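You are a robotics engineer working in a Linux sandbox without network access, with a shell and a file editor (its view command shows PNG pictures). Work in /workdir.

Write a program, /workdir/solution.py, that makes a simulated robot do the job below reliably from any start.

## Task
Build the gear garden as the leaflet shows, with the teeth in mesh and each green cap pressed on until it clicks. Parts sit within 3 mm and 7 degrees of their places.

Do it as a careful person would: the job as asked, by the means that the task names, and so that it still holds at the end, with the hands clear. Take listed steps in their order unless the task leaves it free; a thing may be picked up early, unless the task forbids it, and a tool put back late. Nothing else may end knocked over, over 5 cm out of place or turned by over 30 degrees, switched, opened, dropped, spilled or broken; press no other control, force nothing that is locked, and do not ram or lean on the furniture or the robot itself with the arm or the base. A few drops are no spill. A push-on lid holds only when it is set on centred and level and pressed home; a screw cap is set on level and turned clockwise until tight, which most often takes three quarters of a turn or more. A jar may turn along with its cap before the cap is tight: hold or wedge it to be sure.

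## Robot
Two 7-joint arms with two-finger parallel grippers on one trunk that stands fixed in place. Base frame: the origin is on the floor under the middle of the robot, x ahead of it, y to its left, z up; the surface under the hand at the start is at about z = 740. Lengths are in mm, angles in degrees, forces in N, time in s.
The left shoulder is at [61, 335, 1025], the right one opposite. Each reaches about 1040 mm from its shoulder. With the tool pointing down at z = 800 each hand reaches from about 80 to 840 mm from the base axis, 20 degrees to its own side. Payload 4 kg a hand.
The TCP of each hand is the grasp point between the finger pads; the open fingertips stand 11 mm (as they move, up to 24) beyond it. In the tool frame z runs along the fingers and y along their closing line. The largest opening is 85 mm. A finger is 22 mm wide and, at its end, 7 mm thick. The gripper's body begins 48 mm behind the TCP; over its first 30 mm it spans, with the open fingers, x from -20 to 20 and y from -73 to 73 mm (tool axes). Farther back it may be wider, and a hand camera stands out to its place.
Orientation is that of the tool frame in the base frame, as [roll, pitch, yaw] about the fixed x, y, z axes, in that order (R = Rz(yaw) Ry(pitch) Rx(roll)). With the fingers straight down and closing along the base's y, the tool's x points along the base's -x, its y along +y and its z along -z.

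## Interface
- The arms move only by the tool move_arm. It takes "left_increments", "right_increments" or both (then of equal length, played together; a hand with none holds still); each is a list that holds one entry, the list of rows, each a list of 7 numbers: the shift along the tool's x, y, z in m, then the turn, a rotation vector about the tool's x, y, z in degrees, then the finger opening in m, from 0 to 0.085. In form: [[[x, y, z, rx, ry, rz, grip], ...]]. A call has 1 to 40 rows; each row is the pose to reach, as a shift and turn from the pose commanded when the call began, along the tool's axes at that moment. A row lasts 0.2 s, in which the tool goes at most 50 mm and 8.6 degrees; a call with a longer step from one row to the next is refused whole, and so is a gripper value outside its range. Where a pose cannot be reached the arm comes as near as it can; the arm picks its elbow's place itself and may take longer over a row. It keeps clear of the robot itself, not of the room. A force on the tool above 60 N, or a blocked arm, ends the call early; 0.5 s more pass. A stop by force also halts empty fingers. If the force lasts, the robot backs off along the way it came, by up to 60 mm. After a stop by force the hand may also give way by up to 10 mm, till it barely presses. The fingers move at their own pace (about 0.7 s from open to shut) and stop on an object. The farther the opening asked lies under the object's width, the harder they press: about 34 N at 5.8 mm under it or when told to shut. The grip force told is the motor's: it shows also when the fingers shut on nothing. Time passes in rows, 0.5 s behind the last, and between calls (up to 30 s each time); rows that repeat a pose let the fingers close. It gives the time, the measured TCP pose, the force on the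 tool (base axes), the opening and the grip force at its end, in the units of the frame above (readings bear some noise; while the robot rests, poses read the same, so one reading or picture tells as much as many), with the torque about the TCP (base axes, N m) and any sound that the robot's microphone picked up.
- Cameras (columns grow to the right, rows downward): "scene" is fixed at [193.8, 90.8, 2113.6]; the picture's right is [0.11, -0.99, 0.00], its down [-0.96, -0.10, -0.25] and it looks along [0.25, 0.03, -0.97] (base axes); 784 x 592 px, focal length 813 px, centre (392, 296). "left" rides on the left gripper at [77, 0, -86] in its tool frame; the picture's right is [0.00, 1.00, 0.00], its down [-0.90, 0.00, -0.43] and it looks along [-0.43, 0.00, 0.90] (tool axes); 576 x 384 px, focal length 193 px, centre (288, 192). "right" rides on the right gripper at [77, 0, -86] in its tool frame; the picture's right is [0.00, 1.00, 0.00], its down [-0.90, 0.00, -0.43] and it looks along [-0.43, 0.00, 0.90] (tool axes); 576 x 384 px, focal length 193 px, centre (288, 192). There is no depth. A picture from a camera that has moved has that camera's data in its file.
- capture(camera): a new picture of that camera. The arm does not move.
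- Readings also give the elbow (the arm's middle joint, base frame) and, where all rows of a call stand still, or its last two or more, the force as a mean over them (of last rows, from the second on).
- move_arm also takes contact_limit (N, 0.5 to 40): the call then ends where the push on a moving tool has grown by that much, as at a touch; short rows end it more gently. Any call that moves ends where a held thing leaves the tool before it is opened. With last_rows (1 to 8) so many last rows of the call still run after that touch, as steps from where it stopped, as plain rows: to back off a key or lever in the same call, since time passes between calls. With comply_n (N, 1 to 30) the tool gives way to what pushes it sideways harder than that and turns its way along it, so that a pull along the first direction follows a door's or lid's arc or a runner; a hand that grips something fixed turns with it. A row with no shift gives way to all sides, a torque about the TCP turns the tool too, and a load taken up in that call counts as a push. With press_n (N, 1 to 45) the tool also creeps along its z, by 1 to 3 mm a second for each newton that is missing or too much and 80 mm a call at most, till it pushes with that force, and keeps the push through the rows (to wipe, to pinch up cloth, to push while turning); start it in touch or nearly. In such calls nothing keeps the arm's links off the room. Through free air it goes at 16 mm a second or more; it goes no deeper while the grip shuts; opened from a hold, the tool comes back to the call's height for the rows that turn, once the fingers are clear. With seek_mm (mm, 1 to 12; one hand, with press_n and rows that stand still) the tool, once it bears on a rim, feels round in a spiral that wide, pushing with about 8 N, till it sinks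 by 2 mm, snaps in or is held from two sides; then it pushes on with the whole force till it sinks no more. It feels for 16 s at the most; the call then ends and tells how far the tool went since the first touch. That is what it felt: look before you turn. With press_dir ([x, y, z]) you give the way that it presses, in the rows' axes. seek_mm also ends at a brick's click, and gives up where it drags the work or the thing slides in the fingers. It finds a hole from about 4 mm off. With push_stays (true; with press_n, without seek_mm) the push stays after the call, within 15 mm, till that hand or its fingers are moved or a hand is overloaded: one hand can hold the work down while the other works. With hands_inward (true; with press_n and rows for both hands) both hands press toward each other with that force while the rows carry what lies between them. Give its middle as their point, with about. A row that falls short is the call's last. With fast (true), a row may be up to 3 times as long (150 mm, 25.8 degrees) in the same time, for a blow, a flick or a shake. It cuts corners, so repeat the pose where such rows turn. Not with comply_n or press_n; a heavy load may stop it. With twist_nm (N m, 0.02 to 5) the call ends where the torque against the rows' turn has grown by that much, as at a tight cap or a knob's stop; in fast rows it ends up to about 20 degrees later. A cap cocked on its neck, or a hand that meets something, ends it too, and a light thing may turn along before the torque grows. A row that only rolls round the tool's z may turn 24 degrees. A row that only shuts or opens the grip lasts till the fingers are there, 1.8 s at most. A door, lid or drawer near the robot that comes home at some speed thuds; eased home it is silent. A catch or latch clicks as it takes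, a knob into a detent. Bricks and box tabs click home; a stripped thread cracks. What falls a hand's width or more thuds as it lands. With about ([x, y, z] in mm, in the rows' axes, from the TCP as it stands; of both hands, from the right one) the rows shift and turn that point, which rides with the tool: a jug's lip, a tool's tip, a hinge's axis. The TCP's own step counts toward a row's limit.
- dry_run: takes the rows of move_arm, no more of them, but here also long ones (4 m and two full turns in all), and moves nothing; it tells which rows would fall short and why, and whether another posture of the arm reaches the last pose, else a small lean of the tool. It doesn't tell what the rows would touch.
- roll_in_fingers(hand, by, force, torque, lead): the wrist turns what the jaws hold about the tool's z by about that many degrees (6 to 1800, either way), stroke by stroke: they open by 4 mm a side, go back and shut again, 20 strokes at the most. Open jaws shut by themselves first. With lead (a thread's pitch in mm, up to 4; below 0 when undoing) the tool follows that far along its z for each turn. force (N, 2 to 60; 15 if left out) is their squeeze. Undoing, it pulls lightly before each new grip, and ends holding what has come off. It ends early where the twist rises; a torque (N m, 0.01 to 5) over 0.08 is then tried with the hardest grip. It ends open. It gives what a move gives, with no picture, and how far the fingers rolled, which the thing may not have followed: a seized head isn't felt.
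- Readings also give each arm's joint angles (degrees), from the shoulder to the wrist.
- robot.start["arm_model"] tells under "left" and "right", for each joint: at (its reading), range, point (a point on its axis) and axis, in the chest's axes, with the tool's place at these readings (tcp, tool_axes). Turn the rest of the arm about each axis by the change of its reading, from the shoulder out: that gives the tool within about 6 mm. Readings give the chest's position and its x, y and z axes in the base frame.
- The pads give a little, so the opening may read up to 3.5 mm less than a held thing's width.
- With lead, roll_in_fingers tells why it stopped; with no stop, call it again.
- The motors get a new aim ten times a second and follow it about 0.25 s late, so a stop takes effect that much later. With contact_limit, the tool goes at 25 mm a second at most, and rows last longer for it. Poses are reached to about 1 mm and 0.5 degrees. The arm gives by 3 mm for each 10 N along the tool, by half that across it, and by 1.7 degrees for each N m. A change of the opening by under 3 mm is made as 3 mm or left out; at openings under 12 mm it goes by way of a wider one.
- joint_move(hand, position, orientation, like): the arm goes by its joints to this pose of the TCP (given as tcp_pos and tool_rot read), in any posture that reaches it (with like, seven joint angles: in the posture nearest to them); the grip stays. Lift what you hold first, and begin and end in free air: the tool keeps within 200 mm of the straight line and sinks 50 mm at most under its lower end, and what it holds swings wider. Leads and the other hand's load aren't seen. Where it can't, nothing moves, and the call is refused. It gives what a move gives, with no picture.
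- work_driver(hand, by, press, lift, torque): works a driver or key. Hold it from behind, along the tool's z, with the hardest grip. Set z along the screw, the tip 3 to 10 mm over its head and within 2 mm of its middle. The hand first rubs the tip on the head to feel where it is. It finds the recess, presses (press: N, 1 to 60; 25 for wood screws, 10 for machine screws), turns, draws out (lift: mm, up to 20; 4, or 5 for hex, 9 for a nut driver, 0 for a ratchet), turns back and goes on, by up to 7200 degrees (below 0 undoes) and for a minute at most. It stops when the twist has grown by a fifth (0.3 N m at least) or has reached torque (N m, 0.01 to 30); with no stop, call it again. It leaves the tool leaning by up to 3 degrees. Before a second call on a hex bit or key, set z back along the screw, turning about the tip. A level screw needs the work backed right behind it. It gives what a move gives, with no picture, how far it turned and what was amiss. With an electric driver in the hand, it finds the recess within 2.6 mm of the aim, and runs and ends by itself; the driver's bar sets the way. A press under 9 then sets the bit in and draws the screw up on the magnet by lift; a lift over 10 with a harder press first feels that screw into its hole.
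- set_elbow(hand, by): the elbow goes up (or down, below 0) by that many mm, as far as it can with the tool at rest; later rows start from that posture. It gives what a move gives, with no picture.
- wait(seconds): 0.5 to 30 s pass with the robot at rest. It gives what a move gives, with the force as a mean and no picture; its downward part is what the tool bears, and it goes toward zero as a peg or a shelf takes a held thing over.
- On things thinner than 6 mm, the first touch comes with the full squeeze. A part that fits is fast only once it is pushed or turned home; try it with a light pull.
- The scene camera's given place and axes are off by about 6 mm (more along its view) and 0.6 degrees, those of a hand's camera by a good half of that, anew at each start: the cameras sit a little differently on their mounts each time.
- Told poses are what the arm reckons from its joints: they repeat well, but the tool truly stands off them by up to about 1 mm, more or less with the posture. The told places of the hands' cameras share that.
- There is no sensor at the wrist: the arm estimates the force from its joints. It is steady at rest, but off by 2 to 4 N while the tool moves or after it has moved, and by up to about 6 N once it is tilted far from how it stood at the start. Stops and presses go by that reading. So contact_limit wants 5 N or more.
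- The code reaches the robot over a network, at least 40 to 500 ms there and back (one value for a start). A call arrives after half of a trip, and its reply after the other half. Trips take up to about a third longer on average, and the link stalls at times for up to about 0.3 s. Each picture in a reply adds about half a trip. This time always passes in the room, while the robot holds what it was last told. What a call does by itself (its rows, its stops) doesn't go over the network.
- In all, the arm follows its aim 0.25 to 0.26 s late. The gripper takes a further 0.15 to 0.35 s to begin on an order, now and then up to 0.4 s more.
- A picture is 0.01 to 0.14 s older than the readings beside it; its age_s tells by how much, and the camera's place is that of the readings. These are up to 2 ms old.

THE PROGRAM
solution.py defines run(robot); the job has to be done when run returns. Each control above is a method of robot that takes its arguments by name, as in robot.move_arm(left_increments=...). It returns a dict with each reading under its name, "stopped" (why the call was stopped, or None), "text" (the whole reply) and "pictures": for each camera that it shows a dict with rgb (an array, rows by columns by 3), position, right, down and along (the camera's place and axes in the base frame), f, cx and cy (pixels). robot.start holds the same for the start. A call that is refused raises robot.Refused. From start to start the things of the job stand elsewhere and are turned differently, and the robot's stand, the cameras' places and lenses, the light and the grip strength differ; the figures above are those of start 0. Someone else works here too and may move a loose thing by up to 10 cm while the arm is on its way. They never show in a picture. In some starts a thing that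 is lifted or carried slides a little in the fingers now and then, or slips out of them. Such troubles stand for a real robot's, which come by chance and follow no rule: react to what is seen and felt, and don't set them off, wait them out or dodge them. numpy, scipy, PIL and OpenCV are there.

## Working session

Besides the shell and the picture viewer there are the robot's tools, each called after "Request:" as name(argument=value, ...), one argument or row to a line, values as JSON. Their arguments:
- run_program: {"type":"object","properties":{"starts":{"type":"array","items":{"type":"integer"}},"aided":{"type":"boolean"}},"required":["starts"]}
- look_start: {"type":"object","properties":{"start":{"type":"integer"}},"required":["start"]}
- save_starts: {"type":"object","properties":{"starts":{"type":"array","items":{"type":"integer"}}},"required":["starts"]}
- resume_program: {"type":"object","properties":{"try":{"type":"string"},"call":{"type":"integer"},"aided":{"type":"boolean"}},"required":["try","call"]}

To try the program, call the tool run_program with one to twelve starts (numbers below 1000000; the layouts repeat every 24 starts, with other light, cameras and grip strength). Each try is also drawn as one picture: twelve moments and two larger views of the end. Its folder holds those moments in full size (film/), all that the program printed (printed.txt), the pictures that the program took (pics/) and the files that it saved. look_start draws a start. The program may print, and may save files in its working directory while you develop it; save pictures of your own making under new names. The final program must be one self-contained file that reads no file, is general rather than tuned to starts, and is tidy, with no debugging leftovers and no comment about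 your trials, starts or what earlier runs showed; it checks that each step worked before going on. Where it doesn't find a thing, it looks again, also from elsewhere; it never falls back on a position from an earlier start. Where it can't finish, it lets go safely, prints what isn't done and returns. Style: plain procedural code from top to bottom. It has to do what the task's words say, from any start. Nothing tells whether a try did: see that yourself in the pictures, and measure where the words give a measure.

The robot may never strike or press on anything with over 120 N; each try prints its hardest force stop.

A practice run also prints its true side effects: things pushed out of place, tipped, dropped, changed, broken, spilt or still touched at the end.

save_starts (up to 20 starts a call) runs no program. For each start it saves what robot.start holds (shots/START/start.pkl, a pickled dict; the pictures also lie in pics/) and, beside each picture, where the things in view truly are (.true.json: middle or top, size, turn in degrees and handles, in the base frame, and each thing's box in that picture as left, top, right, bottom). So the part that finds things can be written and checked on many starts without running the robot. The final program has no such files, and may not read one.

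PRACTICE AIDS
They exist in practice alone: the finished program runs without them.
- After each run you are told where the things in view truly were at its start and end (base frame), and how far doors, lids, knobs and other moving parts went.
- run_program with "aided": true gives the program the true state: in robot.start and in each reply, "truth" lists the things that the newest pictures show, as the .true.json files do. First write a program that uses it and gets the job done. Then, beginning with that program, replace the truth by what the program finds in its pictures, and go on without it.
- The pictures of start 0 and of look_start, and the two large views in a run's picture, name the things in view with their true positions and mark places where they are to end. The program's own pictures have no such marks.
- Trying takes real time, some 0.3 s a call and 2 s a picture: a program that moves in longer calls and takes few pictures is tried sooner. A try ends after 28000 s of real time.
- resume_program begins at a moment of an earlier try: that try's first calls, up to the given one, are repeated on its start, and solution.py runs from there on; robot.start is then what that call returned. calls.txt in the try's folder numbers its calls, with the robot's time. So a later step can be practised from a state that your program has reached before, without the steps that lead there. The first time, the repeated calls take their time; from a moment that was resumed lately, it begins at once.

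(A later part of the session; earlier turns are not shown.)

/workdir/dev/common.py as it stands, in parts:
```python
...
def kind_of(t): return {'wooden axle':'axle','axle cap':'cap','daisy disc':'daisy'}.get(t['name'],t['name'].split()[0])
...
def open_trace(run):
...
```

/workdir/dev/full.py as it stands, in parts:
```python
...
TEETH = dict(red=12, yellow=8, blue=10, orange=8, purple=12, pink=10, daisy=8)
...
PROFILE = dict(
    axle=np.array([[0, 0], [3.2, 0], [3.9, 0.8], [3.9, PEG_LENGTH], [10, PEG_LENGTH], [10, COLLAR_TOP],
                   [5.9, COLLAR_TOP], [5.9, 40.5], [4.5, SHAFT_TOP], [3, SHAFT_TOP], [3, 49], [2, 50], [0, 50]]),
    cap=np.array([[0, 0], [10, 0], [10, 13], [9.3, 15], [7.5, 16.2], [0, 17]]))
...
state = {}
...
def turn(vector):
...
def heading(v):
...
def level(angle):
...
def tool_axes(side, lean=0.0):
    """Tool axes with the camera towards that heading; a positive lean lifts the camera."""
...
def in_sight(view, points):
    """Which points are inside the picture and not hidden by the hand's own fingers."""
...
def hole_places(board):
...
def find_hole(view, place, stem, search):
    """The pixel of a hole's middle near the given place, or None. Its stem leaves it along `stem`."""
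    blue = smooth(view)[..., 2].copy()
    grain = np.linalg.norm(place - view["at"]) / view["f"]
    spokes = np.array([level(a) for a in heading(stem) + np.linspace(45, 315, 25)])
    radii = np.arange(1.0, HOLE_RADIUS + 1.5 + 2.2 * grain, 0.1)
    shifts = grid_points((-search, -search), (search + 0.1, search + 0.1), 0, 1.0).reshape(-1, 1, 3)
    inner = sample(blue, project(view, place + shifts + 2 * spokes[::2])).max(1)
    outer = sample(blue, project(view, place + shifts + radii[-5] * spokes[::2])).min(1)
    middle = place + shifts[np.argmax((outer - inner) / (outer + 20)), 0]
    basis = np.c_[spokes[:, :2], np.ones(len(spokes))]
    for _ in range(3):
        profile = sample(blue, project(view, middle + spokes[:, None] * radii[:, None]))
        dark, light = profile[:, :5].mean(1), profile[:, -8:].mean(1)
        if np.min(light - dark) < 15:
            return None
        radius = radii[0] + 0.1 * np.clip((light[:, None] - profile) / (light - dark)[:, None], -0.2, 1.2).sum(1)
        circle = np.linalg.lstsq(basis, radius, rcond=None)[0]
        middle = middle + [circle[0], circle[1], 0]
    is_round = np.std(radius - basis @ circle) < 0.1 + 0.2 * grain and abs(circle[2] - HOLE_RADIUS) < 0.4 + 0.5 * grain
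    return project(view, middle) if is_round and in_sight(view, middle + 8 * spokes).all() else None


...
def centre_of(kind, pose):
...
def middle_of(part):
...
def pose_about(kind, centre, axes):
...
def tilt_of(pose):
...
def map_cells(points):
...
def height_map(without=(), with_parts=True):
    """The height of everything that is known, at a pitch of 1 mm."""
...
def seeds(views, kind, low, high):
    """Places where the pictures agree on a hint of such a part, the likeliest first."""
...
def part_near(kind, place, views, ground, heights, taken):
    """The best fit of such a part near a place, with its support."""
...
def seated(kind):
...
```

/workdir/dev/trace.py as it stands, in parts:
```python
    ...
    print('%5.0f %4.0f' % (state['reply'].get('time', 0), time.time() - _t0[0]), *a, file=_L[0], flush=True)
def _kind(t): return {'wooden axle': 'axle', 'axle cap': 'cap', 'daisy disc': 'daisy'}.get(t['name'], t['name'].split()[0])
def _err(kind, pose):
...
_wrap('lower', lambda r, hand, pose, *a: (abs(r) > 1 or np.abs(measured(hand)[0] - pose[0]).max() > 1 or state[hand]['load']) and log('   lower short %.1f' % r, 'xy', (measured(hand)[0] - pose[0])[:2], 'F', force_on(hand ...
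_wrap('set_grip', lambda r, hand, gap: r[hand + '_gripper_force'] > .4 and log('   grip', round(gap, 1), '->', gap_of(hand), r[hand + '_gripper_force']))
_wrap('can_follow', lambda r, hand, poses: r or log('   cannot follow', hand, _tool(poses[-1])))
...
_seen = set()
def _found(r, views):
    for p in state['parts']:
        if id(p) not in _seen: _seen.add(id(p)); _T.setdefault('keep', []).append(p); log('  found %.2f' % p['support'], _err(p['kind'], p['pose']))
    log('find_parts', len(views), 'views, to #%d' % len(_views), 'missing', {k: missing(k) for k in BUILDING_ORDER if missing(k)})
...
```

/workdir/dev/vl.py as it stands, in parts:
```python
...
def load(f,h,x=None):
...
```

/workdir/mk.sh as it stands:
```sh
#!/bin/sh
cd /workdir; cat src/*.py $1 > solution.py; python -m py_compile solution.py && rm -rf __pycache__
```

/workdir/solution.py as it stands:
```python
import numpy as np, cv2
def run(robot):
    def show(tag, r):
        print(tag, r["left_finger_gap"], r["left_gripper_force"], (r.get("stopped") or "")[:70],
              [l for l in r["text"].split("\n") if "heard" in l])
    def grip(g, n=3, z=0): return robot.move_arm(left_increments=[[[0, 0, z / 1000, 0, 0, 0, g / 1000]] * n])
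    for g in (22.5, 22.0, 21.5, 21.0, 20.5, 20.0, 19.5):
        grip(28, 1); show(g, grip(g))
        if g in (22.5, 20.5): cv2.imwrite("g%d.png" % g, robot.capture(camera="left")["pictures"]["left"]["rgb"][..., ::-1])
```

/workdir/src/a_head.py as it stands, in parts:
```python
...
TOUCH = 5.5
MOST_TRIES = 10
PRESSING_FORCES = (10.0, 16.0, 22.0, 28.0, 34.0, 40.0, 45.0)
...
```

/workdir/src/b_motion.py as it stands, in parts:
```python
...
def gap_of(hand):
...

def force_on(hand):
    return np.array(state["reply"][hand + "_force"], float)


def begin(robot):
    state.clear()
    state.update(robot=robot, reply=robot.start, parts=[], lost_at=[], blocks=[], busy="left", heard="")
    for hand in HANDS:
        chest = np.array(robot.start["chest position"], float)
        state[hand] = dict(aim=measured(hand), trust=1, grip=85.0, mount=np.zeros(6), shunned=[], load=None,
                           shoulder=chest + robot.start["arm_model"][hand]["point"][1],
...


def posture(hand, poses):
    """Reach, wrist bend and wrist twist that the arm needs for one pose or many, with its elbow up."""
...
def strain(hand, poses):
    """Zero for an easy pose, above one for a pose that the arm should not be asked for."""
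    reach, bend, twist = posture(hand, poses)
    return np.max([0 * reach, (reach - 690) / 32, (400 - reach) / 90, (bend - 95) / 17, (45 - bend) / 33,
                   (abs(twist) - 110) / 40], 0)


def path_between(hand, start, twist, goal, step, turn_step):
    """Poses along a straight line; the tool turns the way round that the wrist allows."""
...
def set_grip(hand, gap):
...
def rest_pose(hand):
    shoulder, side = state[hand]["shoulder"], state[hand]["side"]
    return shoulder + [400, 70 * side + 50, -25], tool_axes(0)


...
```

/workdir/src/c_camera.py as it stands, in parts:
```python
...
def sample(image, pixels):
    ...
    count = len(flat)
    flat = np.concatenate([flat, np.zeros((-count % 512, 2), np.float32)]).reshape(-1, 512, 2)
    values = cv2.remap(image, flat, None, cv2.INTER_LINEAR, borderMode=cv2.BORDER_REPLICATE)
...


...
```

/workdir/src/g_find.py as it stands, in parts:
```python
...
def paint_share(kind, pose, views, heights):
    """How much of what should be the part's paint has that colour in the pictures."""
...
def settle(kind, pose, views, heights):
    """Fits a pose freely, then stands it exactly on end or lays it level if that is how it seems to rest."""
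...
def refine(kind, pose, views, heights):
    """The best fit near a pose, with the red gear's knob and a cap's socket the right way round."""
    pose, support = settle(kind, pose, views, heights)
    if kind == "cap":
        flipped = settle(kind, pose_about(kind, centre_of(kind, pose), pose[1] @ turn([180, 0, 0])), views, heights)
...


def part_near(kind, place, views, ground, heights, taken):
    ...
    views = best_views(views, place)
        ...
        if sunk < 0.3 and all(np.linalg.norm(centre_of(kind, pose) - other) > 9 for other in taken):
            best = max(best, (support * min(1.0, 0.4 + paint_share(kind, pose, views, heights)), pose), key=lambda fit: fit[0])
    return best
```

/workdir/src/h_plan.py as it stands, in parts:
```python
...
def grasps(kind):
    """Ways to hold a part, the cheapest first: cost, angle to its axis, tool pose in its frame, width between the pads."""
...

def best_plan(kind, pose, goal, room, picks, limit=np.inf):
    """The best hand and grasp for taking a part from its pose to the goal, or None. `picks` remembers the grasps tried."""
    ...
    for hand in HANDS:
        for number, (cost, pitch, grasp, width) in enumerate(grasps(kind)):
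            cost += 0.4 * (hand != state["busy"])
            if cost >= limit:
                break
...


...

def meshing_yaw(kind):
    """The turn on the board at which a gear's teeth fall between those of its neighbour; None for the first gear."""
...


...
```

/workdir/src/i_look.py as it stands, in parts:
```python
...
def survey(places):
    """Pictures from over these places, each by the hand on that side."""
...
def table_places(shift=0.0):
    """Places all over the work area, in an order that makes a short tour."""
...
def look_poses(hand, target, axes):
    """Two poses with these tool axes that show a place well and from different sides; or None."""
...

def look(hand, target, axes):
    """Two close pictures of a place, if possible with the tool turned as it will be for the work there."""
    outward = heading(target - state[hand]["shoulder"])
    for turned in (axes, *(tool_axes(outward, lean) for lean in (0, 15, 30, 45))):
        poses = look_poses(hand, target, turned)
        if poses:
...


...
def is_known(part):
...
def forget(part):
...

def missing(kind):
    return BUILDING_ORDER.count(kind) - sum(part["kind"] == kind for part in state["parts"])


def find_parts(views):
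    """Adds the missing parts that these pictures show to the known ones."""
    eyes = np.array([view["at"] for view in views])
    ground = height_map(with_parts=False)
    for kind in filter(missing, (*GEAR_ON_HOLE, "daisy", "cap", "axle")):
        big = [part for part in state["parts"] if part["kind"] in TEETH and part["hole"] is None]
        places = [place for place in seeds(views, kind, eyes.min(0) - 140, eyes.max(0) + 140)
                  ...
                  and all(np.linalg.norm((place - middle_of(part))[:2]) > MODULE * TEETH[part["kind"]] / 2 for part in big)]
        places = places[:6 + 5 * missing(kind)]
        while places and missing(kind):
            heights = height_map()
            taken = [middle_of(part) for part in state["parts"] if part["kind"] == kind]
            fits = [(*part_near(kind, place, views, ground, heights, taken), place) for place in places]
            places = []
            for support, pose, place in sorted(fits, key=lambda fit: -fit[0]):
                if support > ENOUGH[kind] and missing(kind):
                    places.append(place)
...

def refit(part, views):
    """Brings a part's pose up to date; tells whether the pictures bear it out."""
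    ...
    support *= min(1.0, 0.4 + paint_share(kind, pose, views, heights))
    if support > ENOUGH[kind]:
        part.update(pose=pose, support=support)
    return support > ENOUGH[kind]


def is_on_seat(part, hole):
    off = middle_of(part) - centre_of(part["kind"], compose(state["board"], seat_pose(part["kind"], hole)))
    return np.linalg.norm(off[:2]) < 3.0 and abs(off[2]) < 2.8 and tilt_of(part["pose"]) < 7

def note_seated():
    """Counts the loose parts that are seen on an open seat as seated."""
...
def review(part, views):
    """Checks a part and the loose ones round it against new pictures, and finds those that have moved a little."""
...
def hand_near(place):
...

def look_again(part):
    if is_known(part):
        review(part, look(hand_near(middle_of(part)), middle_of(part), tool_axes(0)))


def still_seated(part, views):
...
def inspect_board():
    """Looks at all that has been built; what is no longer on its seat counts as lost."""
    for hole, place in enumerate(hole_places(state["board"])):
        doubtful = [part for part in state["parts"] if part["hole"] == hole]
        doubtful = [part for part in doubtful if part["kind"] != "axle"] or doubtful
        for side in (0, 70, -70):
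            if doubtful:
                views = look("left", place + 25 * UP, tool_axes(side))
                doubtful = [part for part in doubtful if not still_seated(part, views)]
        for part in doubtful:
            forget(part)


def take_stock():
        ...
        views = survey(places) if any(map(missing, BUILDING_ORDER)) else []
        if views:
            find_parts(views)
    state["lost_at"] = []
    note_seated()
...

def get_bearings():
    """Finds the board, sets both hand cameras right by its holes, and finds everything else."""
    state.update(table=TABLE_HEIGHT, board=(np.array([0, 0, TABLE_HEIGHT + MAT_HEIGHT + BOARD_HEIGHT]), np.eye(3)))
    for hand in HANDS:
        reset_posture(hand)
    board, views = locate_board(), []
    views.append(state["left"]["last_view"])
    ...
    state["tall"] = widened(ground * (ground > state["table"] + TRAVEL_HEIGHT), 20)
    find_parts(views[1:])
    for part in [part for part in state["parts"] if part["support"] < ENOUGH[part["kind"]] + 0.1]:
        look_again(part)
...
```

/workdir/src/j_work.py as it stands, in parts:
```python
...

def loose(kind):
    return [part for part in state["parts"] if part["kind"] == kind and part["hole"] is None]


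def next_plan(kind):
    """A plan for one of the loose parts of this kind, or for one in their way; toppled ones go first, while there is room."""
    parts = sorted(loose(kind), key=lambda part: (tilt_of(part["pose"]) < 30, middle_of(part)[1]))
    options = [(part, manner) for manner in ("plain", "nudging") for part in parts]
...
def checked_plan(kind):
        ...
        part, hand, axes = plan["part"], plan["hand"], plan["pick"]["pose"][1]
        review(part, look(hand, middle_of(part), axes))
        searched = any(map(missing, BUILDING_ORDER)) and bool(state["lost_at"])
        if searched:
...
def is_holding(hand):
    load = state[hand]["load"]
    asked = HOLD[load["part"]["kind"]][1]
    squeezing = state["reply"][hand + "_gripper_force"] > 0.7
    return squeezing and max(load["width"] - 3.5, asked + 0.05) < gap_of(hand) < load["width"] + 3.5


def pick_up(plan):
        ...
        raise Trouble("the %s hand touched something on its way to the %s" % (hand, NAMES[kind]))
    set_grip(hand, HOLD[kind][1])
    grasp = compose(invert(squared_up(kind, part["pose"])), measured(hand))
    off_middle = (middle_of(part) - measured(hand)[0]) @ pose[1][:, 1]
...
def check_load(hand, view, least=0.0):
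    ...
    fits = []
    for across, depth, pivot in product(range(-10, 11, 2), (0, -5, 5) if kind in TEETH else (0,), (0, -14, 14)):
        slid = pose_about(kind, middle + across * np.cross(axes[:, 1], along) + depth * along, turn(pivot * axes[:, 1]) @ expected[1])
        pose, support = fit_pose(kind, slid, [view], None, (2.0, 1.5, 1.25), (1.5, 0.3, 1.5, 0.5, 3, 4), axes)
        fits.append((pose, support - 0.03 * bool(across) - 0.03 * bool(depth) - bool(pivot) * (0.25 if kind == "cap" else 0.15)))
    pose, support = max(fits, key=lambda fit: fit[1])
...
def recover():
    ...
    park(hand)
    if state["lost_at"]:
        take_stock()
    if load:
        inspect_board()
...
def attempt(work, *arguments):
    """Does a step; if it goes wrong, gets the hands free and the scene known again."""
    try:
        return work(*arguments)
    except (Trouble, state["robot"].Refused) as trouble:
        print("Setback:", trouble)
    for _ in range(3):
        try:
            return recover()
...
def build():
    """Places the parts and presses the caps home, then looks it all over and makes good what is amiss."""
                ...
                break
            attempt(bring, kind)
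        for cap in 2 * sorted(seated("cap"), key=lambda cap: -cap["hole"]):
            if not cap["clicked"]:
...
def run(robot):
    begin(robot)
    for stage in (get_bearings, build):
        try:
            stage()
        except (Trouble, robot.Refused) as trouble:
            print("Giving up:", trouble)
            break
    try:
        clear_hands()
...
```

View /workdir/dev/m2.png

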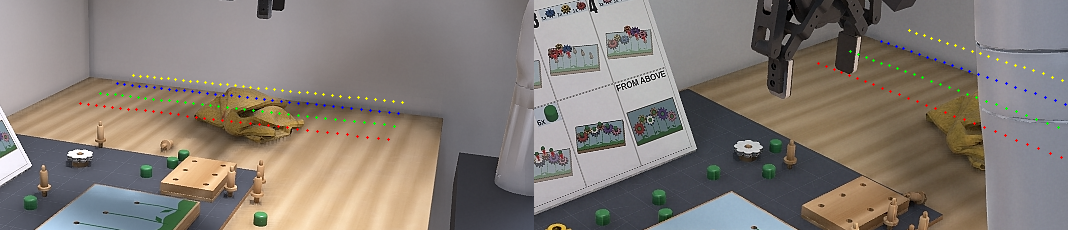

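```bash
cd /workdir && python - <<'E'
def sub(p,a,b,n=1):
    p='src/'+p; s=open(p).read(); assert s.count(a)==n,(p,a,s.count(a)); open(p,'w').write(s.replace(a,b))
# C: rest pose, crossing strain, failures
sub('b_motion.py','''    shoulder, side = state[hand]["shoulder"], state[hand]["side"]
    return shoulder + [400, 70 * side + 50, -25], tool_axes(0)''','''    return state[hand]["shoulder"] + [400, 155 * state[hand]["side"] + 30, -25], tool_axes(0)''')
sub('b_motion.py','''    reach, bend, twist = posture(hand, poses)
    return np.max([0 * reach, (reach - 690) / 32, (400 - reach) / 90, (bend - 95) / 17, (45 - bend) / 33,
                   (abs(twist) - 110) / 40], 0)''','''    reach, bend, twist = posture(hand, poses)
    other = rest_pose(HANDS[hand == "left"])[0]
    apart = np.minimum(*(np.linalg.norm((poses[0] - back * poses[1][..., 2] - other)[..., :2], axis=-1)
                         for back in (0, WRIST_TO_TCP)))
    return np.max([0 * reach, (reach - 690) / 32, (400 - reach) / 90, (bend - 95) / 17, (45 - bend) / 33,
                   (abs(twist) - 110) / 40, (300 - apart) / 80], 0)''')
sub('b_motion.py','''lost_at=[], blocks=[], busy="left", heard="")''','''lost_at=[], blocks=[], busy="left", heard="",
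                 at_work=None, failures=[])''')
sub('h_plan.py','''def best_plan(kind, pose, goal''','''def failures_at(place, hands=HANDS):
    """How often work has gone wrong with a part at this place."""
    return sum(hand in hands and np.linalg.norm(place - where) < 15 for hand, where in state["failures"])


def best_plan(kind, pose, goal''')
sub('h_plan.py','''        for number, (cost, pitch, grasp, width) in enumerate(grasps(kind)):
            cost += 0.4 * (hand != state["busy"])
''','''        extra = 0.4 * (hand != state["busy"]) + min(1.5 * failures_at(centre_of(kind, pose), [hand]), 4)
        for number, (cost, pitch, grasp, width) in enumerate(grasps(kind)):
            cost += extra
''')
sub('j_work.py','''key=lambda part: (tilt_of(part["pose"]) < 30, middle_of(part)[1]))''','''key=lambda part: (failures_at(middle_of(part)) // 2, tilt_of(part["pose"]) < 30,
                                                  middle_of(part)[1]))''')
sub('j_work.py','''        review(part, look(hand, middle_of(part), axes))
        searched''','''        state["at_work"] = hand, middle_of(part)
        review(part, look(hand, middle_of(part), axes))
        searched''')
sub('j_work.py','''    try:
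        return work(*arguments)
    except (Trouble, state["robot"].Refused) as trouble:
        print("Setback:", trouble)
    for _''','''    state["at_work"] = None
    try:
        return work(*arguments)
    except (Trouble, state["robot"].Refused) as trouble:
        print("Setback:", trouble)
        state["failures"] += filter(None, [state["at_work"]])
    for _''')
# D: spares
sub('i_look.py','''def missing(kind):
    return BUILDING_ORDER.count(kind) - sum(part["kind"] == kind for part in state["parts"])


def find_parts(views):
    """Adds the missing parts that these pictures show to the known ones."""
    eyes = np.array([view["at"] for view in views])
    ground = height_map(with_parts=False)
    for kind in filter(missing, (*GEAR_ON_HOLE, "daisy", "cap", "axle")):
''','''def missing(kind, spare=0):
    return max(0, BUILDING_ORDER.count(kind) + spare - sum(part["kind"] == kind for part in state["parts"]))


def find_parts(views, doubted=()):
    """Adds the missing parts that these pictures show to the known ones; of a doubted kind, one more than is missing."""
    eyes = np.array([view["at"] for view in views])
    ground = height_map(with_parts=False)
    for kind in (*GEAR_ON_HOLE, "daisy", "cap", "axle"):
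        spare = int(kind in doubted)
        if not missing(kind, spare):
            continue
''')
sub('i_look.py','''        places = places[:6 + 5 * missing(kind)]
        while places and missing(kind):''','''        places = places[:6 + 5 * missing(kind, spare)]
        while places and missing(kind, spare):''')
sub('i_look.py','''if support > ENOUGH[kind] and missing(kind):''','''if support > ENOUGH[kind] and missing(kind, spare):''')
sub('i_look.py','''    if state["lost_at"]:
        find_parts(views)
    note_seated()''','''    doubted = [part["kind"]] if part["kind"] in PROFILE and failures_at(middle_of(part)) else []
    if state["lost_at"] or doubted:
        find_parts(views, doubted)
    note_seated()''')
sub('i_look.py','''    find_parts(views[1:])
''','''    find_parts(views[1:], PROFILE)
''')
sub('g_find.py','''            best = max(best, (support * min(1.0, 0.4 + paint_share(kind, pose, views, heights)), pose), key=lambda fit: fit[0])''',
'''            shown = max(in_sight(view, points).mean() for view in views)
            support *= min(1.0, 0.4 + paint_share(kind, pose, views, heights)) * min(1.0, shown / 0.9)
            best = max(best, (support, pose), key=lambda fit: fit[0])''')
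# E
sub('i_look.py','''and abs(off[2]) < 2.8 and''','''and -6 < off[2] < 2.8 and''')
# A
sub('i_look.py','''    """Looks at all that has been built; what is no longer on its seat counts as lost."""
    for hole, place in enumerate(hole_places(state["board"])):
        doubtful = [part for part in state["parts"] if part["hole"] == hole]
        doubtful = [part for part in doubtful if part["kind"] != "axle"] or doubtful
        for side in (0, 70, -70):
            if doubtful:
                views = look("left", place + 25 * UP, tool_axes(side))
                doubtful = [part for part in doubtful if not still_seated(part, views)]
        for part in doubtful:
            forget(part)
''','''    """Looks at each stack from the top down, till a part is seen on its seat; those that are not count as lost."""
    for hole, place in enumerate(hole_places(state["board"])):
        stack = [part for part in state["parts"] if part["hole"] == hole]
        for part in sorted(stack, key=lambda part: -SEAT_LEVEL[part["kind"]]):
            if any(still_seated(part, look("left", place + 25 * UP, tool_axes(side))) for side in (0, 70, -70)):
                break
            forget(part)
''')
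# F
sub('j_work.py','''    for across, depth, pivot in product(range(-10, 11, 2), (0, -5, 5) if kind in TEETH else (0,), (0, -14, 14)):
        slid = pose_about(kind, middle + across * np.cross(axes[:, 1], along) + depth * along, turn(pivot * axes[:, 1]) @ expected[1])''',
'''    for across, pivot in product(range(-10, 11, 2), (0, -14, 14)):
        slid = pose_about(kind, middle + across * np.cross(axes[:, 1], along), turn(pivot * axes[:, 1]) @ expected[1])''')
sub('j_work.py''',''' - 0.03 * bool(depth) - ''',''' - ''')
# B
sub('j_work.py','''    load = state[hand]["load"]
    asked = HOLD[load["part"]["kind"]][1]
    squeezing = state["reply"][hand + "_gripper_force"] > 0.7
    return squeezing and max(load["width"] - 3.5, asked + 0.05) < gap_of(hand) < load["width"] + 3.5
''','''    return squeeze_of(hand) > 0.45 and abs(gap_of(hand) - state[hand]["load"]["width"]) < 3.5


def take_hold(hand, kind, width):
    """Shuts the fingers on a part, and again a little further if they hardly feel it."""
    for further in (0.0, 0.0, 0.5, 1.0):
        if not set_grip(hand, HOLD[kind][1] - further)["stopped"] and squeeze_of(hand) > 1.3 or further == 1:
            return
        set_grip(hand, width + 4)
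''')
sub('j_work.py','''    set_grip(hand, HOLD[kind][1])
''','''    take_hold(hand, kind, plan["width"])
''')
sub('b_motion.py','''def force_on(hand):
    return np.array(state["reply"][hand + "_force"], float)
''','''def squeeze_of(hand):
    return float(state["reply"][hand + "_gripper_force"])
''')
s=open('dev/trace.py').read()
s=s.replace("def _kind(t)","def force_on(hand): return np.array(state['reply'][hand + '_force'])\ndef _kind(t)",1).replace("def _found(r, views):","def _found(r, views, *a):").replace("r[hand + '_gripper_force'] > .4 and","(r[hand + '_gripper_force'] > .4 or 20 < gap < 23) and")
open('dev/trace.py','w').write(s)
E
grep -n "force_on" src/*.py; grep -h "grip" runs/020_start*/log.txt | awk '{print $4,$6,$7}' | sort -n | uniq | awk '$1>20' | tr '\n' ';'
```

```text
22.5 22.8 1.1;22.5 22.8 1.9;22.5 23.1 1.0;22.5 23.2 0.9;22.5 23.2 1.0;22.5 23.2 1.4;22.5 23.2 2.5;22.5 23.2 2.6;22.5 23.2 2.7;22.5 23.6 1.3;22.5 23.6 1.8;22.5 23.6 2.1;22.5 23.6 2.5;22.5 23.6 3.5;22.5 23.7 1.5;22.5 23.7 1.7;22.5 23.7 2.1;22.5 23.7 2.7;22.5 23.9 4.5;37.5 40.4 19.4;37.5 40.8 16.8;37.5 40.8 18.5;37.5 40.9 20.0;53.5 56.0 17.8;53.5 56.0 18.4;53.5 56.0 19.4;53.5 56.1 16.9;53.5 56.1 17.2;
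```

```bash
cd /workdir && sed -i 's/for further in (0.0, 0.0, 0.5, 1.0):/for further in (0.0, 0.0, 0.4, 0.8):/; s/ > 1.3 or further == 1:/ > 1.2 or further == 0.8:/' src/j_work.py && cd dev && cat > t32.py <<'E'
from common import *
import sys
for run in sys.argv[1:]:
    V=open_trace(run); n=max(i for i in range(1,len(V)) if not V[i]['parts'])
    T={}
    for v in V[1:n+1]:
        for t in v['truth']: T[tuple(np.round(t['centre'],-1))]=t
    state['blocks']=state['blocks'][:6]
    # survey views are those at the survey height
    views=[v for v in V[2:n+1] if abs(v['at'][2]-955)<8]
    t0=time.time(); find_parts(views,PROFILE)
    out=[]
    for p in state['parts']:
        d=min([np.linalg.norm(np.array(t['centre'])-[0,0,9*(p['kind']=='red')]-middle_of(p)) for t in T.values() if kind_of(t)==p['kind']]+[99])
        if d>2.5 or p['support']<.5: out.append('%s %.2f %s t%d d%.1f'%(p['kind'],p['support'],middle_of(p).round(),tilt_of(p['pose']),d))
    print(run,len(views),'%.0fs'%(time.time()-t0),Counter(p['kind'] for p in state['parts'] if p['kind'] in PROFILE),[k for k in TEETH if missing(k)],out,flush=True)
E
(python t32.py 020_start19 020_start0 020_start3 & python t32.py 020_start4 020_start9 020_start10; wait)
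```

```text
020_start4 14 26s Counter({'axle': 7, 'cap': 6}) ['purple'] ['yellow 0.37 [754. 108. 764.] t0 d2.9', 'pink 0.74 [754. 335. 762.] t0 d2.7', 'cap 0.82 [ 717. -224.  748.] t180 d84.3', 'cap 0.72 [667. -36. 757.] t0 d44.6', 'axle 0.47 [ 709. -118.  761.] t118 d15.5', 'axle 0.45 [472. -72. 775.] t0 d1.0', 'axle 0.41 [ 580. -244.  749.] t99 d1.4']
020_start19 21 35s Counter({'cap': 7, 'axle': 5}) [] ['cap 0.69 [646. -70. 757.] t0 d66.3', 'cap 0.69 [ 632. -254.  749.] t89 d60.5', 'cap 0.52 [518. -23. 764.] t89 d99.0', 'axle 0.44 [426. -57. 766.] t0 d1.1']
Still running in the background as job /tmp/bash_jobs.1000/f79db224b300 (pid 5465).
```

```bash
cat /tmp/bash_jobs.1000/f79db224b300/stdout; cat /tmp/bash_jobs.1000/f79db224b300/rc; ps aux | grep t32 | head
```

```text
020_start4 14 26s Counter({'axle': 7, 'cap': 6}) ['purple'] ['yellow 0.37 [754. 108. 764.] t0 d2.9', 'pink 0.74 [754. 335. 762.] t0 d2.7', 'cap 0.82 [ 717. -224.  748.] t180 d84.3', 'cap 0.72 [667. -36. 757.] t0 d44.6', 'axle 0.47 [ 709. -118.  761.] t118 d15.5', 'axle 0.45 [472. -72. 775.] t0 d1.0', 'axle 0.41 [ 580. -244.  749.] t99 d1.4']
020_start19 21 35s Counter({'cap': 7, 'axle': 5}) [] ['cap 0.69 [646. -70. 757.] t0 d66.3', 'cap 0.69 [ 632. -254.  749.] t89 d60.5', 'cap 0.52 [518. -23. 764.] t89 d99.0', 'axle 0.44 [426. -57. 766.] t0 d1.1']
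agent     5604  0.0  0.0   4320  2628 ?        S    17:11   0:00 grep t32cat: /tmp/bash_jobs.1000/f79db224b300/rc: No such file or directory
```

```bash
kill -- -$(cat /tmp/bash_jobs.1000/f79db224b300/pid); cd /workdir && python - <<'E'
def sub(p,a,b,n=1):
    p='src/'+p; s=open(p).read(); assert s.count(a)==n,(p,a,s.count(a)); open(p,'w').write(s.replace(a,b))
sub('i_look.py','''        while places and missing(kind, spare):
''','''        for _ in range(3):
''')
sub('i_look.py','''            fits = [(*part_near(kind, place, views, ground, heights, taken), place) for place in places]
''','''            fits = [(*part_near(kind, place, views, ground, heights, taken), place) for place in places if missing(kind, spare)]
''')
sub('i_look.py','''    find_parts(views[1:], PROFILE)
''','''    find_parts(views[1:])
''')
sub('i_look.py','''    if state["lost_at"] or doubted:
        find_parts(views, doubted)
''','''    find_parts(views, doubted)
''')
E
grep -n "while " src/*.py; cd dev; cat > t33.py <<'E'
from common import *
V=open_trace('020_start19'); state['blocks']=state['blocks'][:6]
views=[v for v in V[2:39] if abs(v['at'][2]-955)<8]
S=seeds(views,'axle',np.array([380,-220]),np.array([520,-20]))
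print(S)
ground=height_map(with_parts=False)
for place in S:
    s,pose=part_near('axle',place,views,ground,ground,[])
    print(place,'%.2f'%s,pose and (centre_of('axle',pose),tilt_of(pose)))
state['parts']=[p for p in V[39]['parts'] if abs(middle_of(p)[0]-465)<3]
for vs in (views,V[41:43],V[44:46]):
  for place in list(seeds(vs,'axle',np.array([380,-220]),np.array([520,-90])))+[np.array([444,-140,762.])]:
    s,pose=part_near('axle',place,vs,ground,height_map(),[middle_of(p) for p in state['parts']])
    print(len(vs),place,'%.2f'%s,pose and (centre_of('axle',pose),tilt_of(pose)))
E
timeout 200 python t33.py
```

```text
src/j_work.py:12:    """A plan for one of the loose parts of this kind, or for one in their way; toppled ones go first, while there is room."""
src/j_work.py:182:    while short > max(3.3, LEAST_MISS[kind] - 5) and is_holding(hand):
src/j_work.py:298:        while kind := next_kind():Traceback (most recent call last):
  File "/workdir/dev/t33.py", line 4, in <module>
    S=seeds(views,'axle',np.array([380,-220]),np.array([520,-20]))
  File "/workdir/dev/full.py", line 836, in seeds
    total[near] += weight * np.log(sample(hint_image(view, kind), project(view, points[near])) + 0.03)
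                                   ~~~~~~^^^^^^^^^^^^^^^^^^^^^^^^^^^^^^^^^^^^^^^^^^^^^^^^^^^^^
  File "/workdir/dev/full.py", line 363, in sample
    values = cv2.remap(image, flat, None, cv2.INTER_LINEAR, borderMode=cv2.BORDER_REPLICATE)
cv2.error: OpenCV(4.12.0) /io/opencv/modules/imgproc/src/imgwarp.cpp:1703: error: (-215:Assertion failed) !_map1.empty() in function 'remap'
```

```bash
cd /workdir && sed -i 's/np.zeros((-count % 512, 2), np.float32)/np.zeros((512 - count % 512, 2), np.float32)/' src/c_camera.py && cd dev && timeout 300 python t33.py
```

```text
[[ 473.   -139.    761.77]
 [ 428.    -58.    761.77]
 [ 509.   -208.    761.77]
 [ 509.    -85.    761.77]
 [ 518.   -148.    761.77]
 [ 518.   -193.    761.77]
 [ 518.   -100.    761.77]
 [ 512.    -28.    761.77]
 [ 461.   -220.    761.77]]
[ 473.   -139.    761.77] 0.61 (array([ 464.51, -144.58,  753.8 ]), 118.9288596054815)
[428.   -58.   761.77] 0.44 (array([425.83, -56.92, 765.52]), 0.0)
[ 509.   -208.    761.77] 0.12 (array([ 523.5 , -204.93,  775.48]), 93.56561919423599)
[509.   -85.   761.77] 0.00 None
[ 518.   -148.    761.77] 0.18 (array([ 501.96, -136.56,  785.13]), 112.38880788903182)
[ 518.   -193.    761.77] 0.12 (array([ 516.39, -204.56,  783.46]), 115.03745057959576)
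[ 518.   -100.    761.77] 0.00 None
[512.   -28.   761.77] 0.28 (array([525.45, -27.03, 759.39]), 81.39047580786256)
[ 461.   -220.    761.77] 0.27 (array([ 460.04, -226.89,  750.74]), 88.92716449561362)
21 [ 473.   -139.    761.77] 0.25 (array([ 476.13, -140.73,  774.16]), 0.0)
21 [ 509.   -208.    761.77] 0.12 (array([ 523.5 , -204.93,  775.48]), 93.56561919423599)
21 [ 518.   -148.    761.77] 0.18 (array([ 501.96, -136.56,  785.13]), 112.38880788903182)
21 [ 518.   -193.    761.77] 0.12 (array([ 516.39, -204.56,  783.46]), 115.03745057959576)
21 [ 518.   -100.    761.77] 0.00 None
21 [ 461.   -220.    761.77] 0.27 (array([ 460.04, -226.89,  750.74]), 88.92716449561362)
21 [ 444. -140.  762.] 0.37 (array([ 443.6 , -140.21,  747.8 ]), 100.32728732256707)
2 [ 473.   -142.    761.77] 0.25 (array([ 457.64, -151.46,  780.06]), 84.60863886596596)
2 [ 512.   -208.    761.77] 0.17 (array([ 515.32, -207.82,  781.03]), 103.34885746620137)
2 [503.   -94.   761.77] 0.00 None
2 [ 446.   -220.    761.77] 0.26 (array([ 455.4 , -228.75,  755.41]), 65.7025435645182)
2 [ 444. -140.  762.] 0.43 (array([ 443.53, -141.54,  749.11]), 91.67660165351519)
2 [ 461.   -136.    761.77] 0.31 (array([ 446.81, -138.19,  749.91]), 99.53895111093446)
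2 [ 479.   -139.    761.77] 0.00 None
2 [ 491.   -211.    761.77] 0.27 (array([ 496.95, -192.87,  765.15]), 60.117682258854245)
2 [476.   -94.   761.77] 0.18 (array([493.51, -89.49, 784.4 ]), 71.36154588563834)
2 [ 413.   -145.    761.77] 0.00 None
2 [ 444. -140.  762.] 0.65 (array([ 443.95, -141.58,  749.04]), 98.87472023022514)
```

```bash
cd /workdir && python - <<'E'
p='src/i_look.py'; s=open(p).read()
a=s.index('def find_parts('); b=s.index('def refit(')
s=s[:a]+'''def add_parts(kind, places, views, count):
    """Adds up to that many parts that are seen near these places, the clearest first."""
    ground, heights = height_map(with_parts=False), height_map()
    taken = [middle_of(part) for part in state["parts"] if part["kind"] == kind]
    count += len(taken)
    for support, pose in sorted((part_near(kind, place, views, ground, heights, taken) for place in places),
                                key=lambda fit: -fit[0]):
        if support > ENOUGH[kind] and len(taken) < count and all(
                np.linalg.norm(centre_of(kind, pose) - other) > 12 for other in taken):
            state["parts"].append(dict(kind=kind, pose=pose, hole=None, support=support, clicked=False))
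            taken.append(centre_of(kind, pose))


def find_parts(views, doubted=None):
    """Adds the missing parts that these pictures show to the known ones; of a doubted kind, one more than is missing."""
    eyes = np.array([view["at"][:2] for view in views])
    low, high = eyes.min(0) - 140, eyes.max(0) + 140
    for kind in (*GEAR_ON_HOLE, "daisy", "cap", "axle"):
        spare = int(kind == doubted)
        if missing(kind, spare):
            ground = height_map(with_parts=False)
            big = [(middle_of(part), MODULE * TEETH[name] / 2) for name in TEETH for part in loose(name)]
            places = [place for place in seeds(views, kind, low, high) if ground[map_cells(place)] < state["table"] + 50
                      and all(np.linalg.norm((place - middle)[:2]) > radius for middle, radius in big)]
            add_parts(kind, places[:6 + 5 * missing(kind, spare)], views, missing(kind, spare))
        if missing(kind, spare):
            huddled = [middle_of(part) + 22 * level(angle) for part in loose(kind) for angle in (45, 135, 225, 315)]
            add_parts(kind, [place for place in huddled if np.all((low < place[:2]) & (place[:2] < high))], views,
                      missing(kind, spare))


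'''+s[b:]
s=s.replace('''    doubted = [part["kind"]] if part["kind"] in PROFILE and failures_at(middle_of(part)) else []
    find_parts(views, doubted)
''','''    find_parts(views, part["kind"] if part["kind"] in PROFILE and failures_at(middle_of(part)) else None)
''')
open(p,'w').write(s)
p='src/j_work.py'; s=open(p).read()
L='''def loose(kind):
    return [part for part in state["parts"] if part["kind"] == kind and part["hole"] is None]


'''
s=s.replace(L,''); open(p,'w').write(s)
p='src/h_plan.py'; s=open(p).read()
s=s.replace('def meshing_yaw(kind):',L+'def meshing_yaw(kind):'); open(p,'w').write(s)
E
cd dev; sed -i 's/find_parts(views,PROFILE)/find_parts(views)/; s/if abs(v\[.at.\]\[2\]-955)<8/if v["at"][2]>925 and v["at"][2]<1000 and v["gap"]>80 and (v["time"]>V[9]["time"])/' t32.py
(timeout 500 python t32.py 020_start19 020_start0 020_start3 & timeout 500 python t32.py 020_start4 020_start9 020_start10; wait)
```

```text
020_start4 27 31s Counter({'cap': 6, 'axle': 6}) [] ['cap 0.72 [667. -36. 758.] t0 d44.7', 'cap 0.67 [ 717. -224.  749.] t180 d83.6', 'axle 0.41 [ 580. -244.  749.] t99 d1.4']
020_start19 29 40s Counter({'cap': 6, 'axle': 6}) [] ['cap 0.75 [646. -70. 758.] t0 d65.7', 'cap 0.69 [ 632. -254.  749.] t89 d60.6', 'axle 0.39 [ 444. -140.  748.] t100 d0.5']
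020_start9 28 40s Counter({'cap': 6, 'axle': 6}) [] ['cap 0.68 [433. -58. 748.] t180 d99.0', 'cap 0.61 [727. 167. 758.] t0 d48.2', 'cap 0.60 [ 603. -112.  747.] t0 d75.3', 'axle 0.48 [453.  28. 752.] t116 d1.3', 'axle 0.36 [445.  44. 765.] t0 d1.3']
020_start0 27 30s Counter({'cap': 6, 'axle': 6}) [] ['cap 0.71 [757.   9. 758.] t0 d44.4', 'cap 0.69 [ 707. -184.  758.] t0 d99.0', 'cap 0.64 [453. -13. 750.] t90 d99.0', 'axle 0.39 [441. -70. 749.] t97 d1.2', 'axle 0.38 [416. -85. 747.] t103 d1.4']
020_start10 29 33s Counter({'cap': 6, 'axle': 6}) [] ['cap 0.79 [774.  76. 758.] t0 d93.0', 'cap 0.70 [ 665. -201.  757.] t0 d57.5', 'axle 0.47 [ 426. -134.  765.] t0 d0.2']
020_start3 27 31s Counter({'cap': 6, 'axle': 6}) [] ['cap 0.70 [ 478. -160.  757.] t0 d99.0', 'cap 0.66 [ 669. -156.  757.] t0 d51.2', 'cap 0.56 [731.  76. 757.] t0 d90.1', 'axle 0.50 [523. -52. 781.] t0 d0.4', 'axle 0.49 [ 580. -252.  749.] t99 d1.1', 'axle 0.36 [423. -94. 764.] t5 d1.3']
```

```bash
cd /workdir && python - <<'E'
def sub(p,a,b,n=1):
    p='src/'+p; s=open(p).read(); assert s.count(a)==n,(p,a,s.count(a)); open(p,'w').write(s.replace(a,b))
p='src/i_look.py'; s=open(p).read()
a=s.index('def add_parts('); b=s.index('def refit(')
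s=s[:a]+'''def add_parts(kind, places, views, count):
    """Adds up to that many parts that are seen near these places, the clearest first; gives where one showed but faintly."""
    ground, heights = height_map(with_parts=False), height_map()
    taken, faint = [middle_of(part) for part in state["parts"] if part["kind"] == kind], []
    count += len(taken)
    for support, pose in sorted((part_near(kind, place, views, ground, heights, taken) for place in places),
                                key=lambda fit: -fit[0]):
        if support > 0.7 * ENOUGH[kind] and len(taken) < count and all(
                np.linalg.norm(centre_of(kind, pose) - other) > 12 for other in taken + faint):
            (taken if support > ENOUGH[kind] else faint).append(centre_of(kind, pose))
            if support > ENOUGH[kind]:
                state["parts"].append(dict(kind=kind, pose=pose, hole=None, support=support, clicked=False))
    return [(kind, place) for place in faint[:3]]


def find_parts(views, doubted=None):
    """Adds the missing parts that these pictures show to the known ones, and gives the faint hints of further ones.

    Of a doubted kind it looks for one more than is missing."""
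    eyes, hints = np.array([view["at"][:2] for view in views]), []
    low, high = eyes.min(0) - 140, eyes.max(0) + 140
    for kind in (*GEAR_ON_HOLE, "daisy", "cap", "axle"):
        spare = int(kind == doubted)
        if missing(kind, spare):
            ground = height_map(with_parts=False)
            big = [(middle_of(part), MODULE * TEETH[name] / 2) for name in TEETH for part in loose(name)]
            places = [place for place in seeds(views, kind, low, high) if ground[map_cells(place)] < state["table"] + 50
                      and all(np.linalg.norm((place - middle)[:2]) > radius for middle, radius in big)]
            hints += add_parts(kind, places[:6 + 5 * missing(kind, spare)], views, missing(kind, spare))
        if missing(kind, spare):
            huddled = [middle_of(part) + 22 * level(angle) for part in loose(kind) for angle in (45, 135, 225, 315)]
            hints += add_parts(kind, [place for place in huddled if np.all((low < place[:2]) & (place[:2] < high))], views,
                               missing(kind, spare))
    return hints


'''+s[b:]
open(p,'w').write(s)
sub('i_look.py','''    if support > ENOUGH[kind]:
        part.update(pose=pose, support=support)
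    return support > ENOUGH[kind]
''','''    if support < 0.85 * ENOUGH[kind]:
        return False
    part.update(pose=pose, support=support)
    return True
''')
sub('i_look.py','''def look_again(part):
    if is_known(part):
        review(part, look(hand_near(middle_of(part)), middle_of(part), tool_axes(0)))
''','''def close_views(place):
    """Close pictures of a place by whichever hand can get them; none if neither can."""
    for hand in sorted(HANDS, key=lambda hand: hand != hand_near(place)):
        if any(look_poses(hand, place, axes) for axes in looking_axes(hand, place)):
            return look(hand, place, tool_axes(0))
    return []


def look_again(part):
    views = close_views(middle_of(part)) if is_known(part) else []
    if views:
        review(part, views)


def search(views):
    """Finds the missing parts in pictures from high up, and looks from close by at whatever showed poorly."""
    count = len(state["parts"])
    hints = find_parts(views)
    for part in [part for part in state["parts"][count:] if part["support"] < ENOUGH[part["kind"]] + 0.1]:
        look_again(part)
    for kind, place in hints:
        if missing(kind):
            add_parts(kind, [place], close_views(place), 1)
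''')
sub('i_look.py','''def look(hand, target, axes):
    """Two close pictures of a place, if possible with the tool turned as it will be for the work there."""
    outward = heading(target - state[hand]["shoulder"])
    for turned in (axes, *(tool_axes(outward, lean) for lean in (0, 15, 30, 45))):
''','''def looking_axes(hand, target):
    return [tool_axes(heading(target - state[hand]["shoulder"]), lean) for lean in (0, 15, 30, 45)]


def look(hand, target, axes):
    """Two close pictures of a place, if possible with the tool turned as it will be for the work there."""
    for turned in [axes] + looking_axes(hand, target):
''')
sub('i_look.py','''        if views:
            find_parts(views)
    state["lost_at"] = []''','''        if views:
            search(views)
    state["lost_at"] = []''')
sub('i_look.py','''    find_parts(views[1:])
    for part in [part for part in state["parts"] if part["support"] < ENOUGH[part["kind"]] + 0.1]:
        look_again(part)
''','''    search(views[1:])
''')
sub('g_find.py','''    pose, support = settle(kind, pose, views, heights)
    if kind == "cap":''','''    slides = (0, -4, 4) if kind == "axle" and tilt_of(pose) > 30 else (0,)
    pose, support = max((settle(kind, (pose[0] + slide * pose[1][:, 2], pose[1]), views, heights) for slide in slides),
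                        key=lambda fit: fit[1])
    if kind == "cap":''')
sub('j_work.py','''    for stage in (get_bearings, build):
        try:
            stage()
        except (Trouble, robot.Refused) as trouble:
            print("Giving up:", trouble)
            break
''','''    try:
        get_bearings()
        build()
    except (Trouble, robot.Refused, ValueError, cv2.error) as trouble:
        print("Giving up:", trouble)
''')
E
./mk.sh dev/trace.py && cd dev && (timeout 300 python t32.py 020_start19 & timeout 300 python t19.py 37; wait)
```

```text
0 5s axl[t100] r9.4:29v>70^@1 | axl[t99] r9.8:28v>70^N@4 | axl[t99] l9.2:44^>54v@2 | blu[t17] l8.7:5>14v@2
1 7s axl[t100] r8.6:34v>65^@1
2 6s axl[t65] r10.7:9v>54^@1
3 7s axl[t100] r8.4:34v>65^@1 | blu l8.2:14v>14v@2 | ora[t12] l4.5:3^>9v@3 | cap[t88] r12.3:15^>14^(spot) r6.9:19v>53^(spot) r2.1:0>0@5
4 8s axl[t99] r6.4:3v>4v(spot) l7.5:49^>50v@2 | axl[t64] l5.4:8^>55v@5
020_start19 29 39s Counter({'cap': 6, 'axle': 6}) [] ['cap 0.75 [646. -70. 758.] t0 d65.7', 'cap 0.69 [ 632. -254.  749.] t89 d60.6', 'axle 0.40 [402. 271. 751.] t74 d99.0']
5 7s axl[t100] r4.7:4v>4v(spot) r8.3:34v>65^@1 | ora[t16] l4.9:2>15v@3 | pur[t11] l4.6:3>9^@4
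6 5s ora[t14] l4.8:4^>9v@3
7 8s blu[t11] l6.5:2>9v@2 | cap[t88] r8.7:10>0(spot) r8.0:24v>49^(spot) r2.0:0>0@5
8 4s blu[t11] l6.8:3v>14v@2
9 4s axl[t116] l9.9:46v>70^N@3 | axl[t100] r7.9:59^>40vN@5 | ora[t14] l4.8:0>14v@3
10 10s axl[t65] r7.2:14^>50v@5 | cap[t89] r11.2:9>0(spot) r9.4:24v>49^(spot) r2.3:0>0@5
11 5s axl[t99] r7.8:34v>65^@1
12 7s axl[t100] r8.0:34v>65^@1 | axl[t100] r11.5:29v>70^@2 | ora[t14] l4.7:0>14v@3
13 7s axl[t100] r6.1:0>0(spot) r7.5:34v>65^@3 | blu[t12] l6.4:4>9v@2 | ora[t14] l4.5:0>14v@3 | dai l7.2:19^>19^@2
14 7s axl[t118] NONE | ora[t15] l5.0:6^>9v@3
15 6s blu[t9] l6.4:2>9v@2
16 8s axl[t100] r4.8:4v>4v(spot) r7.6:34v>65^@1 | yel[t16] l5.1:2>14v@1
17 10s axl[t100] r8.6:34v>65^@1 | axl[t100] r4.3:0>0(spot) l6.8:50^>50v@2 | axl[t100] r5.4:0>0(spot) r7.7:35v>65^@4
18 12s ora[t17] l5.1:2>14v@3 | pur[t14] l6.2:7^>14^@4 | cap[t89] r7.4:0>9v(spot) r8.7:19v>53^(spot) r2.1:0>0@5
19 11s axl[t118] NONE | axl[t100] l7.5:65^>35v@5 | axl[t65] l5.8:15^>50v@2 | blu[t10] l7.1:2>9v@2 | cap[t88] r11.1:10v>19v(spot) r8.7:19v>53^(spot) r2.1:0>0@5
20 8s 
21 7s axl[t100] r9.6:34v>65^@1 | axl[t100] r4.3:4v>4v(spot) l7.4:50^>50v@2 | blu[t11] l7.0:2>9v@2
22 8s axl[t100] r8.0:34v>65^@1
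23 5s ora[t17] l5.2:7^>9v@3 | pur[t11] l5.1:6>9^@4
```

```bash
cd /workdir && python - <<'E'
def sub(p,a,b,n=1):
    p='src/'+p; s=open(p).read(); assert s.count(a)==n,(p,a,s.count(a)); open(p,'w').write(s.replace(a,b))
sub('i_look.py','''def add_parts(kind, places, views, count):''','''def is_in_a_gear(place):
    return any(np.linalg.norm(place - middle_of(part)) < MODULE * TEETH[kind] / 2 + 3 for kind in TEETH for part in loose(kind))


def add_parts(kind, places, views, count):''')
sub('i_look.py','''        if support > 0.7 * ENOUGH[kind] and len(taken) < count and all(
                np.linalg.norm(centre_of(kind, pose) - other) > 12 for other in taken + faint):
            (taken if support > ENOUGH[kind] else faint).append(centre_of(kind, pose))
            if support > ENOUGH[kind]:
                state["parts"].append(dict(kind=kind, pose=pose, hole=None, support=support, clicked=False))
''','''        if support < 0.7 * ENOUGH[kind] or len(taken) == count:
            break
        centre = centre_of(kind, pose)
        if not is_in_a_gear(centre) and all(np.linalg.norm(centre - other) > 12 for other in taken + faint):
            (taken if support > ENOUGH[kind] else faint).append(centre)
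            if support > ENOUGH[kind]:
                state["parts"].append(dict(kind=kind, pose=pose, hole=None, support=support, clicked=False))
''')
sub('i_look.py','''            big = [(middle_of(part), MODULE * TEETH[name] / 2) for name in TEETH for part in loose(name)]
            places = [place for place in seeds(views, kind, low, high) if ground[map_cells(place)] < state["table"] + 50
                      and all(np.linalg.norm((place - middle)[:2]) > radius for middle, radius in big)]
''','''            places = [place for place in seeds(views, kind, low, high)
                      if ground[map_cells(place)] < state["table"] + 50 and not is_in_a_gear(place)]
''')
E
./mk.sh dev/trace.py && cd dev && (timeout 300 python t32.py 020_start19 020_start0 & timeout 300 python t32.py 020_start9 020_start3; wait)
```

```text
020_start19 29 36s Counter({'cap': 6, 'axle': 6}) [] ['cap 0.75 [646. -70. 758.] t0 d65.7', 'cap 0.69 [ 632. -254.  749.] t89 d60.6', 'axle 0.35 [680. 235. 757.] t82 d99.0']
020_start9 28 43s Counter({'cap': 6, 'axle': 5}) [] ['cap 0.68 [433. -58. 748.] t180 d99.0', 'cap 0.61 [727. 167. 758.] t0 d48.2', 'cap 0.60 [ 603. -112.  747.] t0 d75.3', 'axle 0.48 [453.  28. 752.] t116 d1.3']
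020_start0 27 34s Counter({'cap': 6, 'axle': 6}) [] ['cap 0.71 [757.   9. 758.] t0 d44.4', 'cap 0.69 [ 707. -184.  758.] t0 d99.0', 'cap 0.64 [453. -13. 750.] t90 d99.0', 'axle 0.39 [441. -70. 749.] t97 d1.2', 'axle 0.38 [416. -85. 747.] t103 d1.4']
020_start3 27 34s Counter({'cap': 6, 'axle': 6}) [] ['cap 0.70 [ 478. -160.  757.] t0 d99.0', 'cap 0.66 [ 669. -156.  757.] t0 d51.2', 'cap 0.56 [731.  76. 757.] t0 d90.1', 'axle 0.50 [523. -52. 781.] t0 d0.4', 'axle 0.49 [ 580. -252.  749.] t99 d1.1', 'axle 0.36 [423. -94. 764.] t5 d1.3']
```

```bash
cd /workdir && python - <<'E'
def sub(p,a,b,n=1):
    p='src/'+p; s=open(p).read(); assert s.count(a)==n,(p,a,s.count(a)); open(p,'w').write(s.replace(a,b))
sub('i_look.py','''def search(views):''','''def search(views, doubted=None):''')
sub('i_look.py','''    hints = find_parts(views)
''','''    hints = find_parts(views, doubted)
''')
sub('i_look.py','''        if missing(kind):
            add_parts(kind, [place], close_views(place), 1)
''','''        if missing(kind, kind == doubted):
            add_parts(kind, [place], close_views(place), 1)


def search_for_another(kind):
    """Looks all over the table for one more of a kind, in case one of those known is a mistake."""
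    search(survey(table_places(25)), kind)
''')
sub('j_work.py','''                break
            attempt(bring, kind)''','''                break
            if tries[kind, len(seated(kind))] == MOST_TRIES // 2:
                attempt(search_for_another, kind)
            attempt(bring, kind)''')
sub('a_head.py','MOST_TRIES = 10','MOST_TRIES = 12')
E
./mk.sh dev/trace.py
```

```text
(no output)
```

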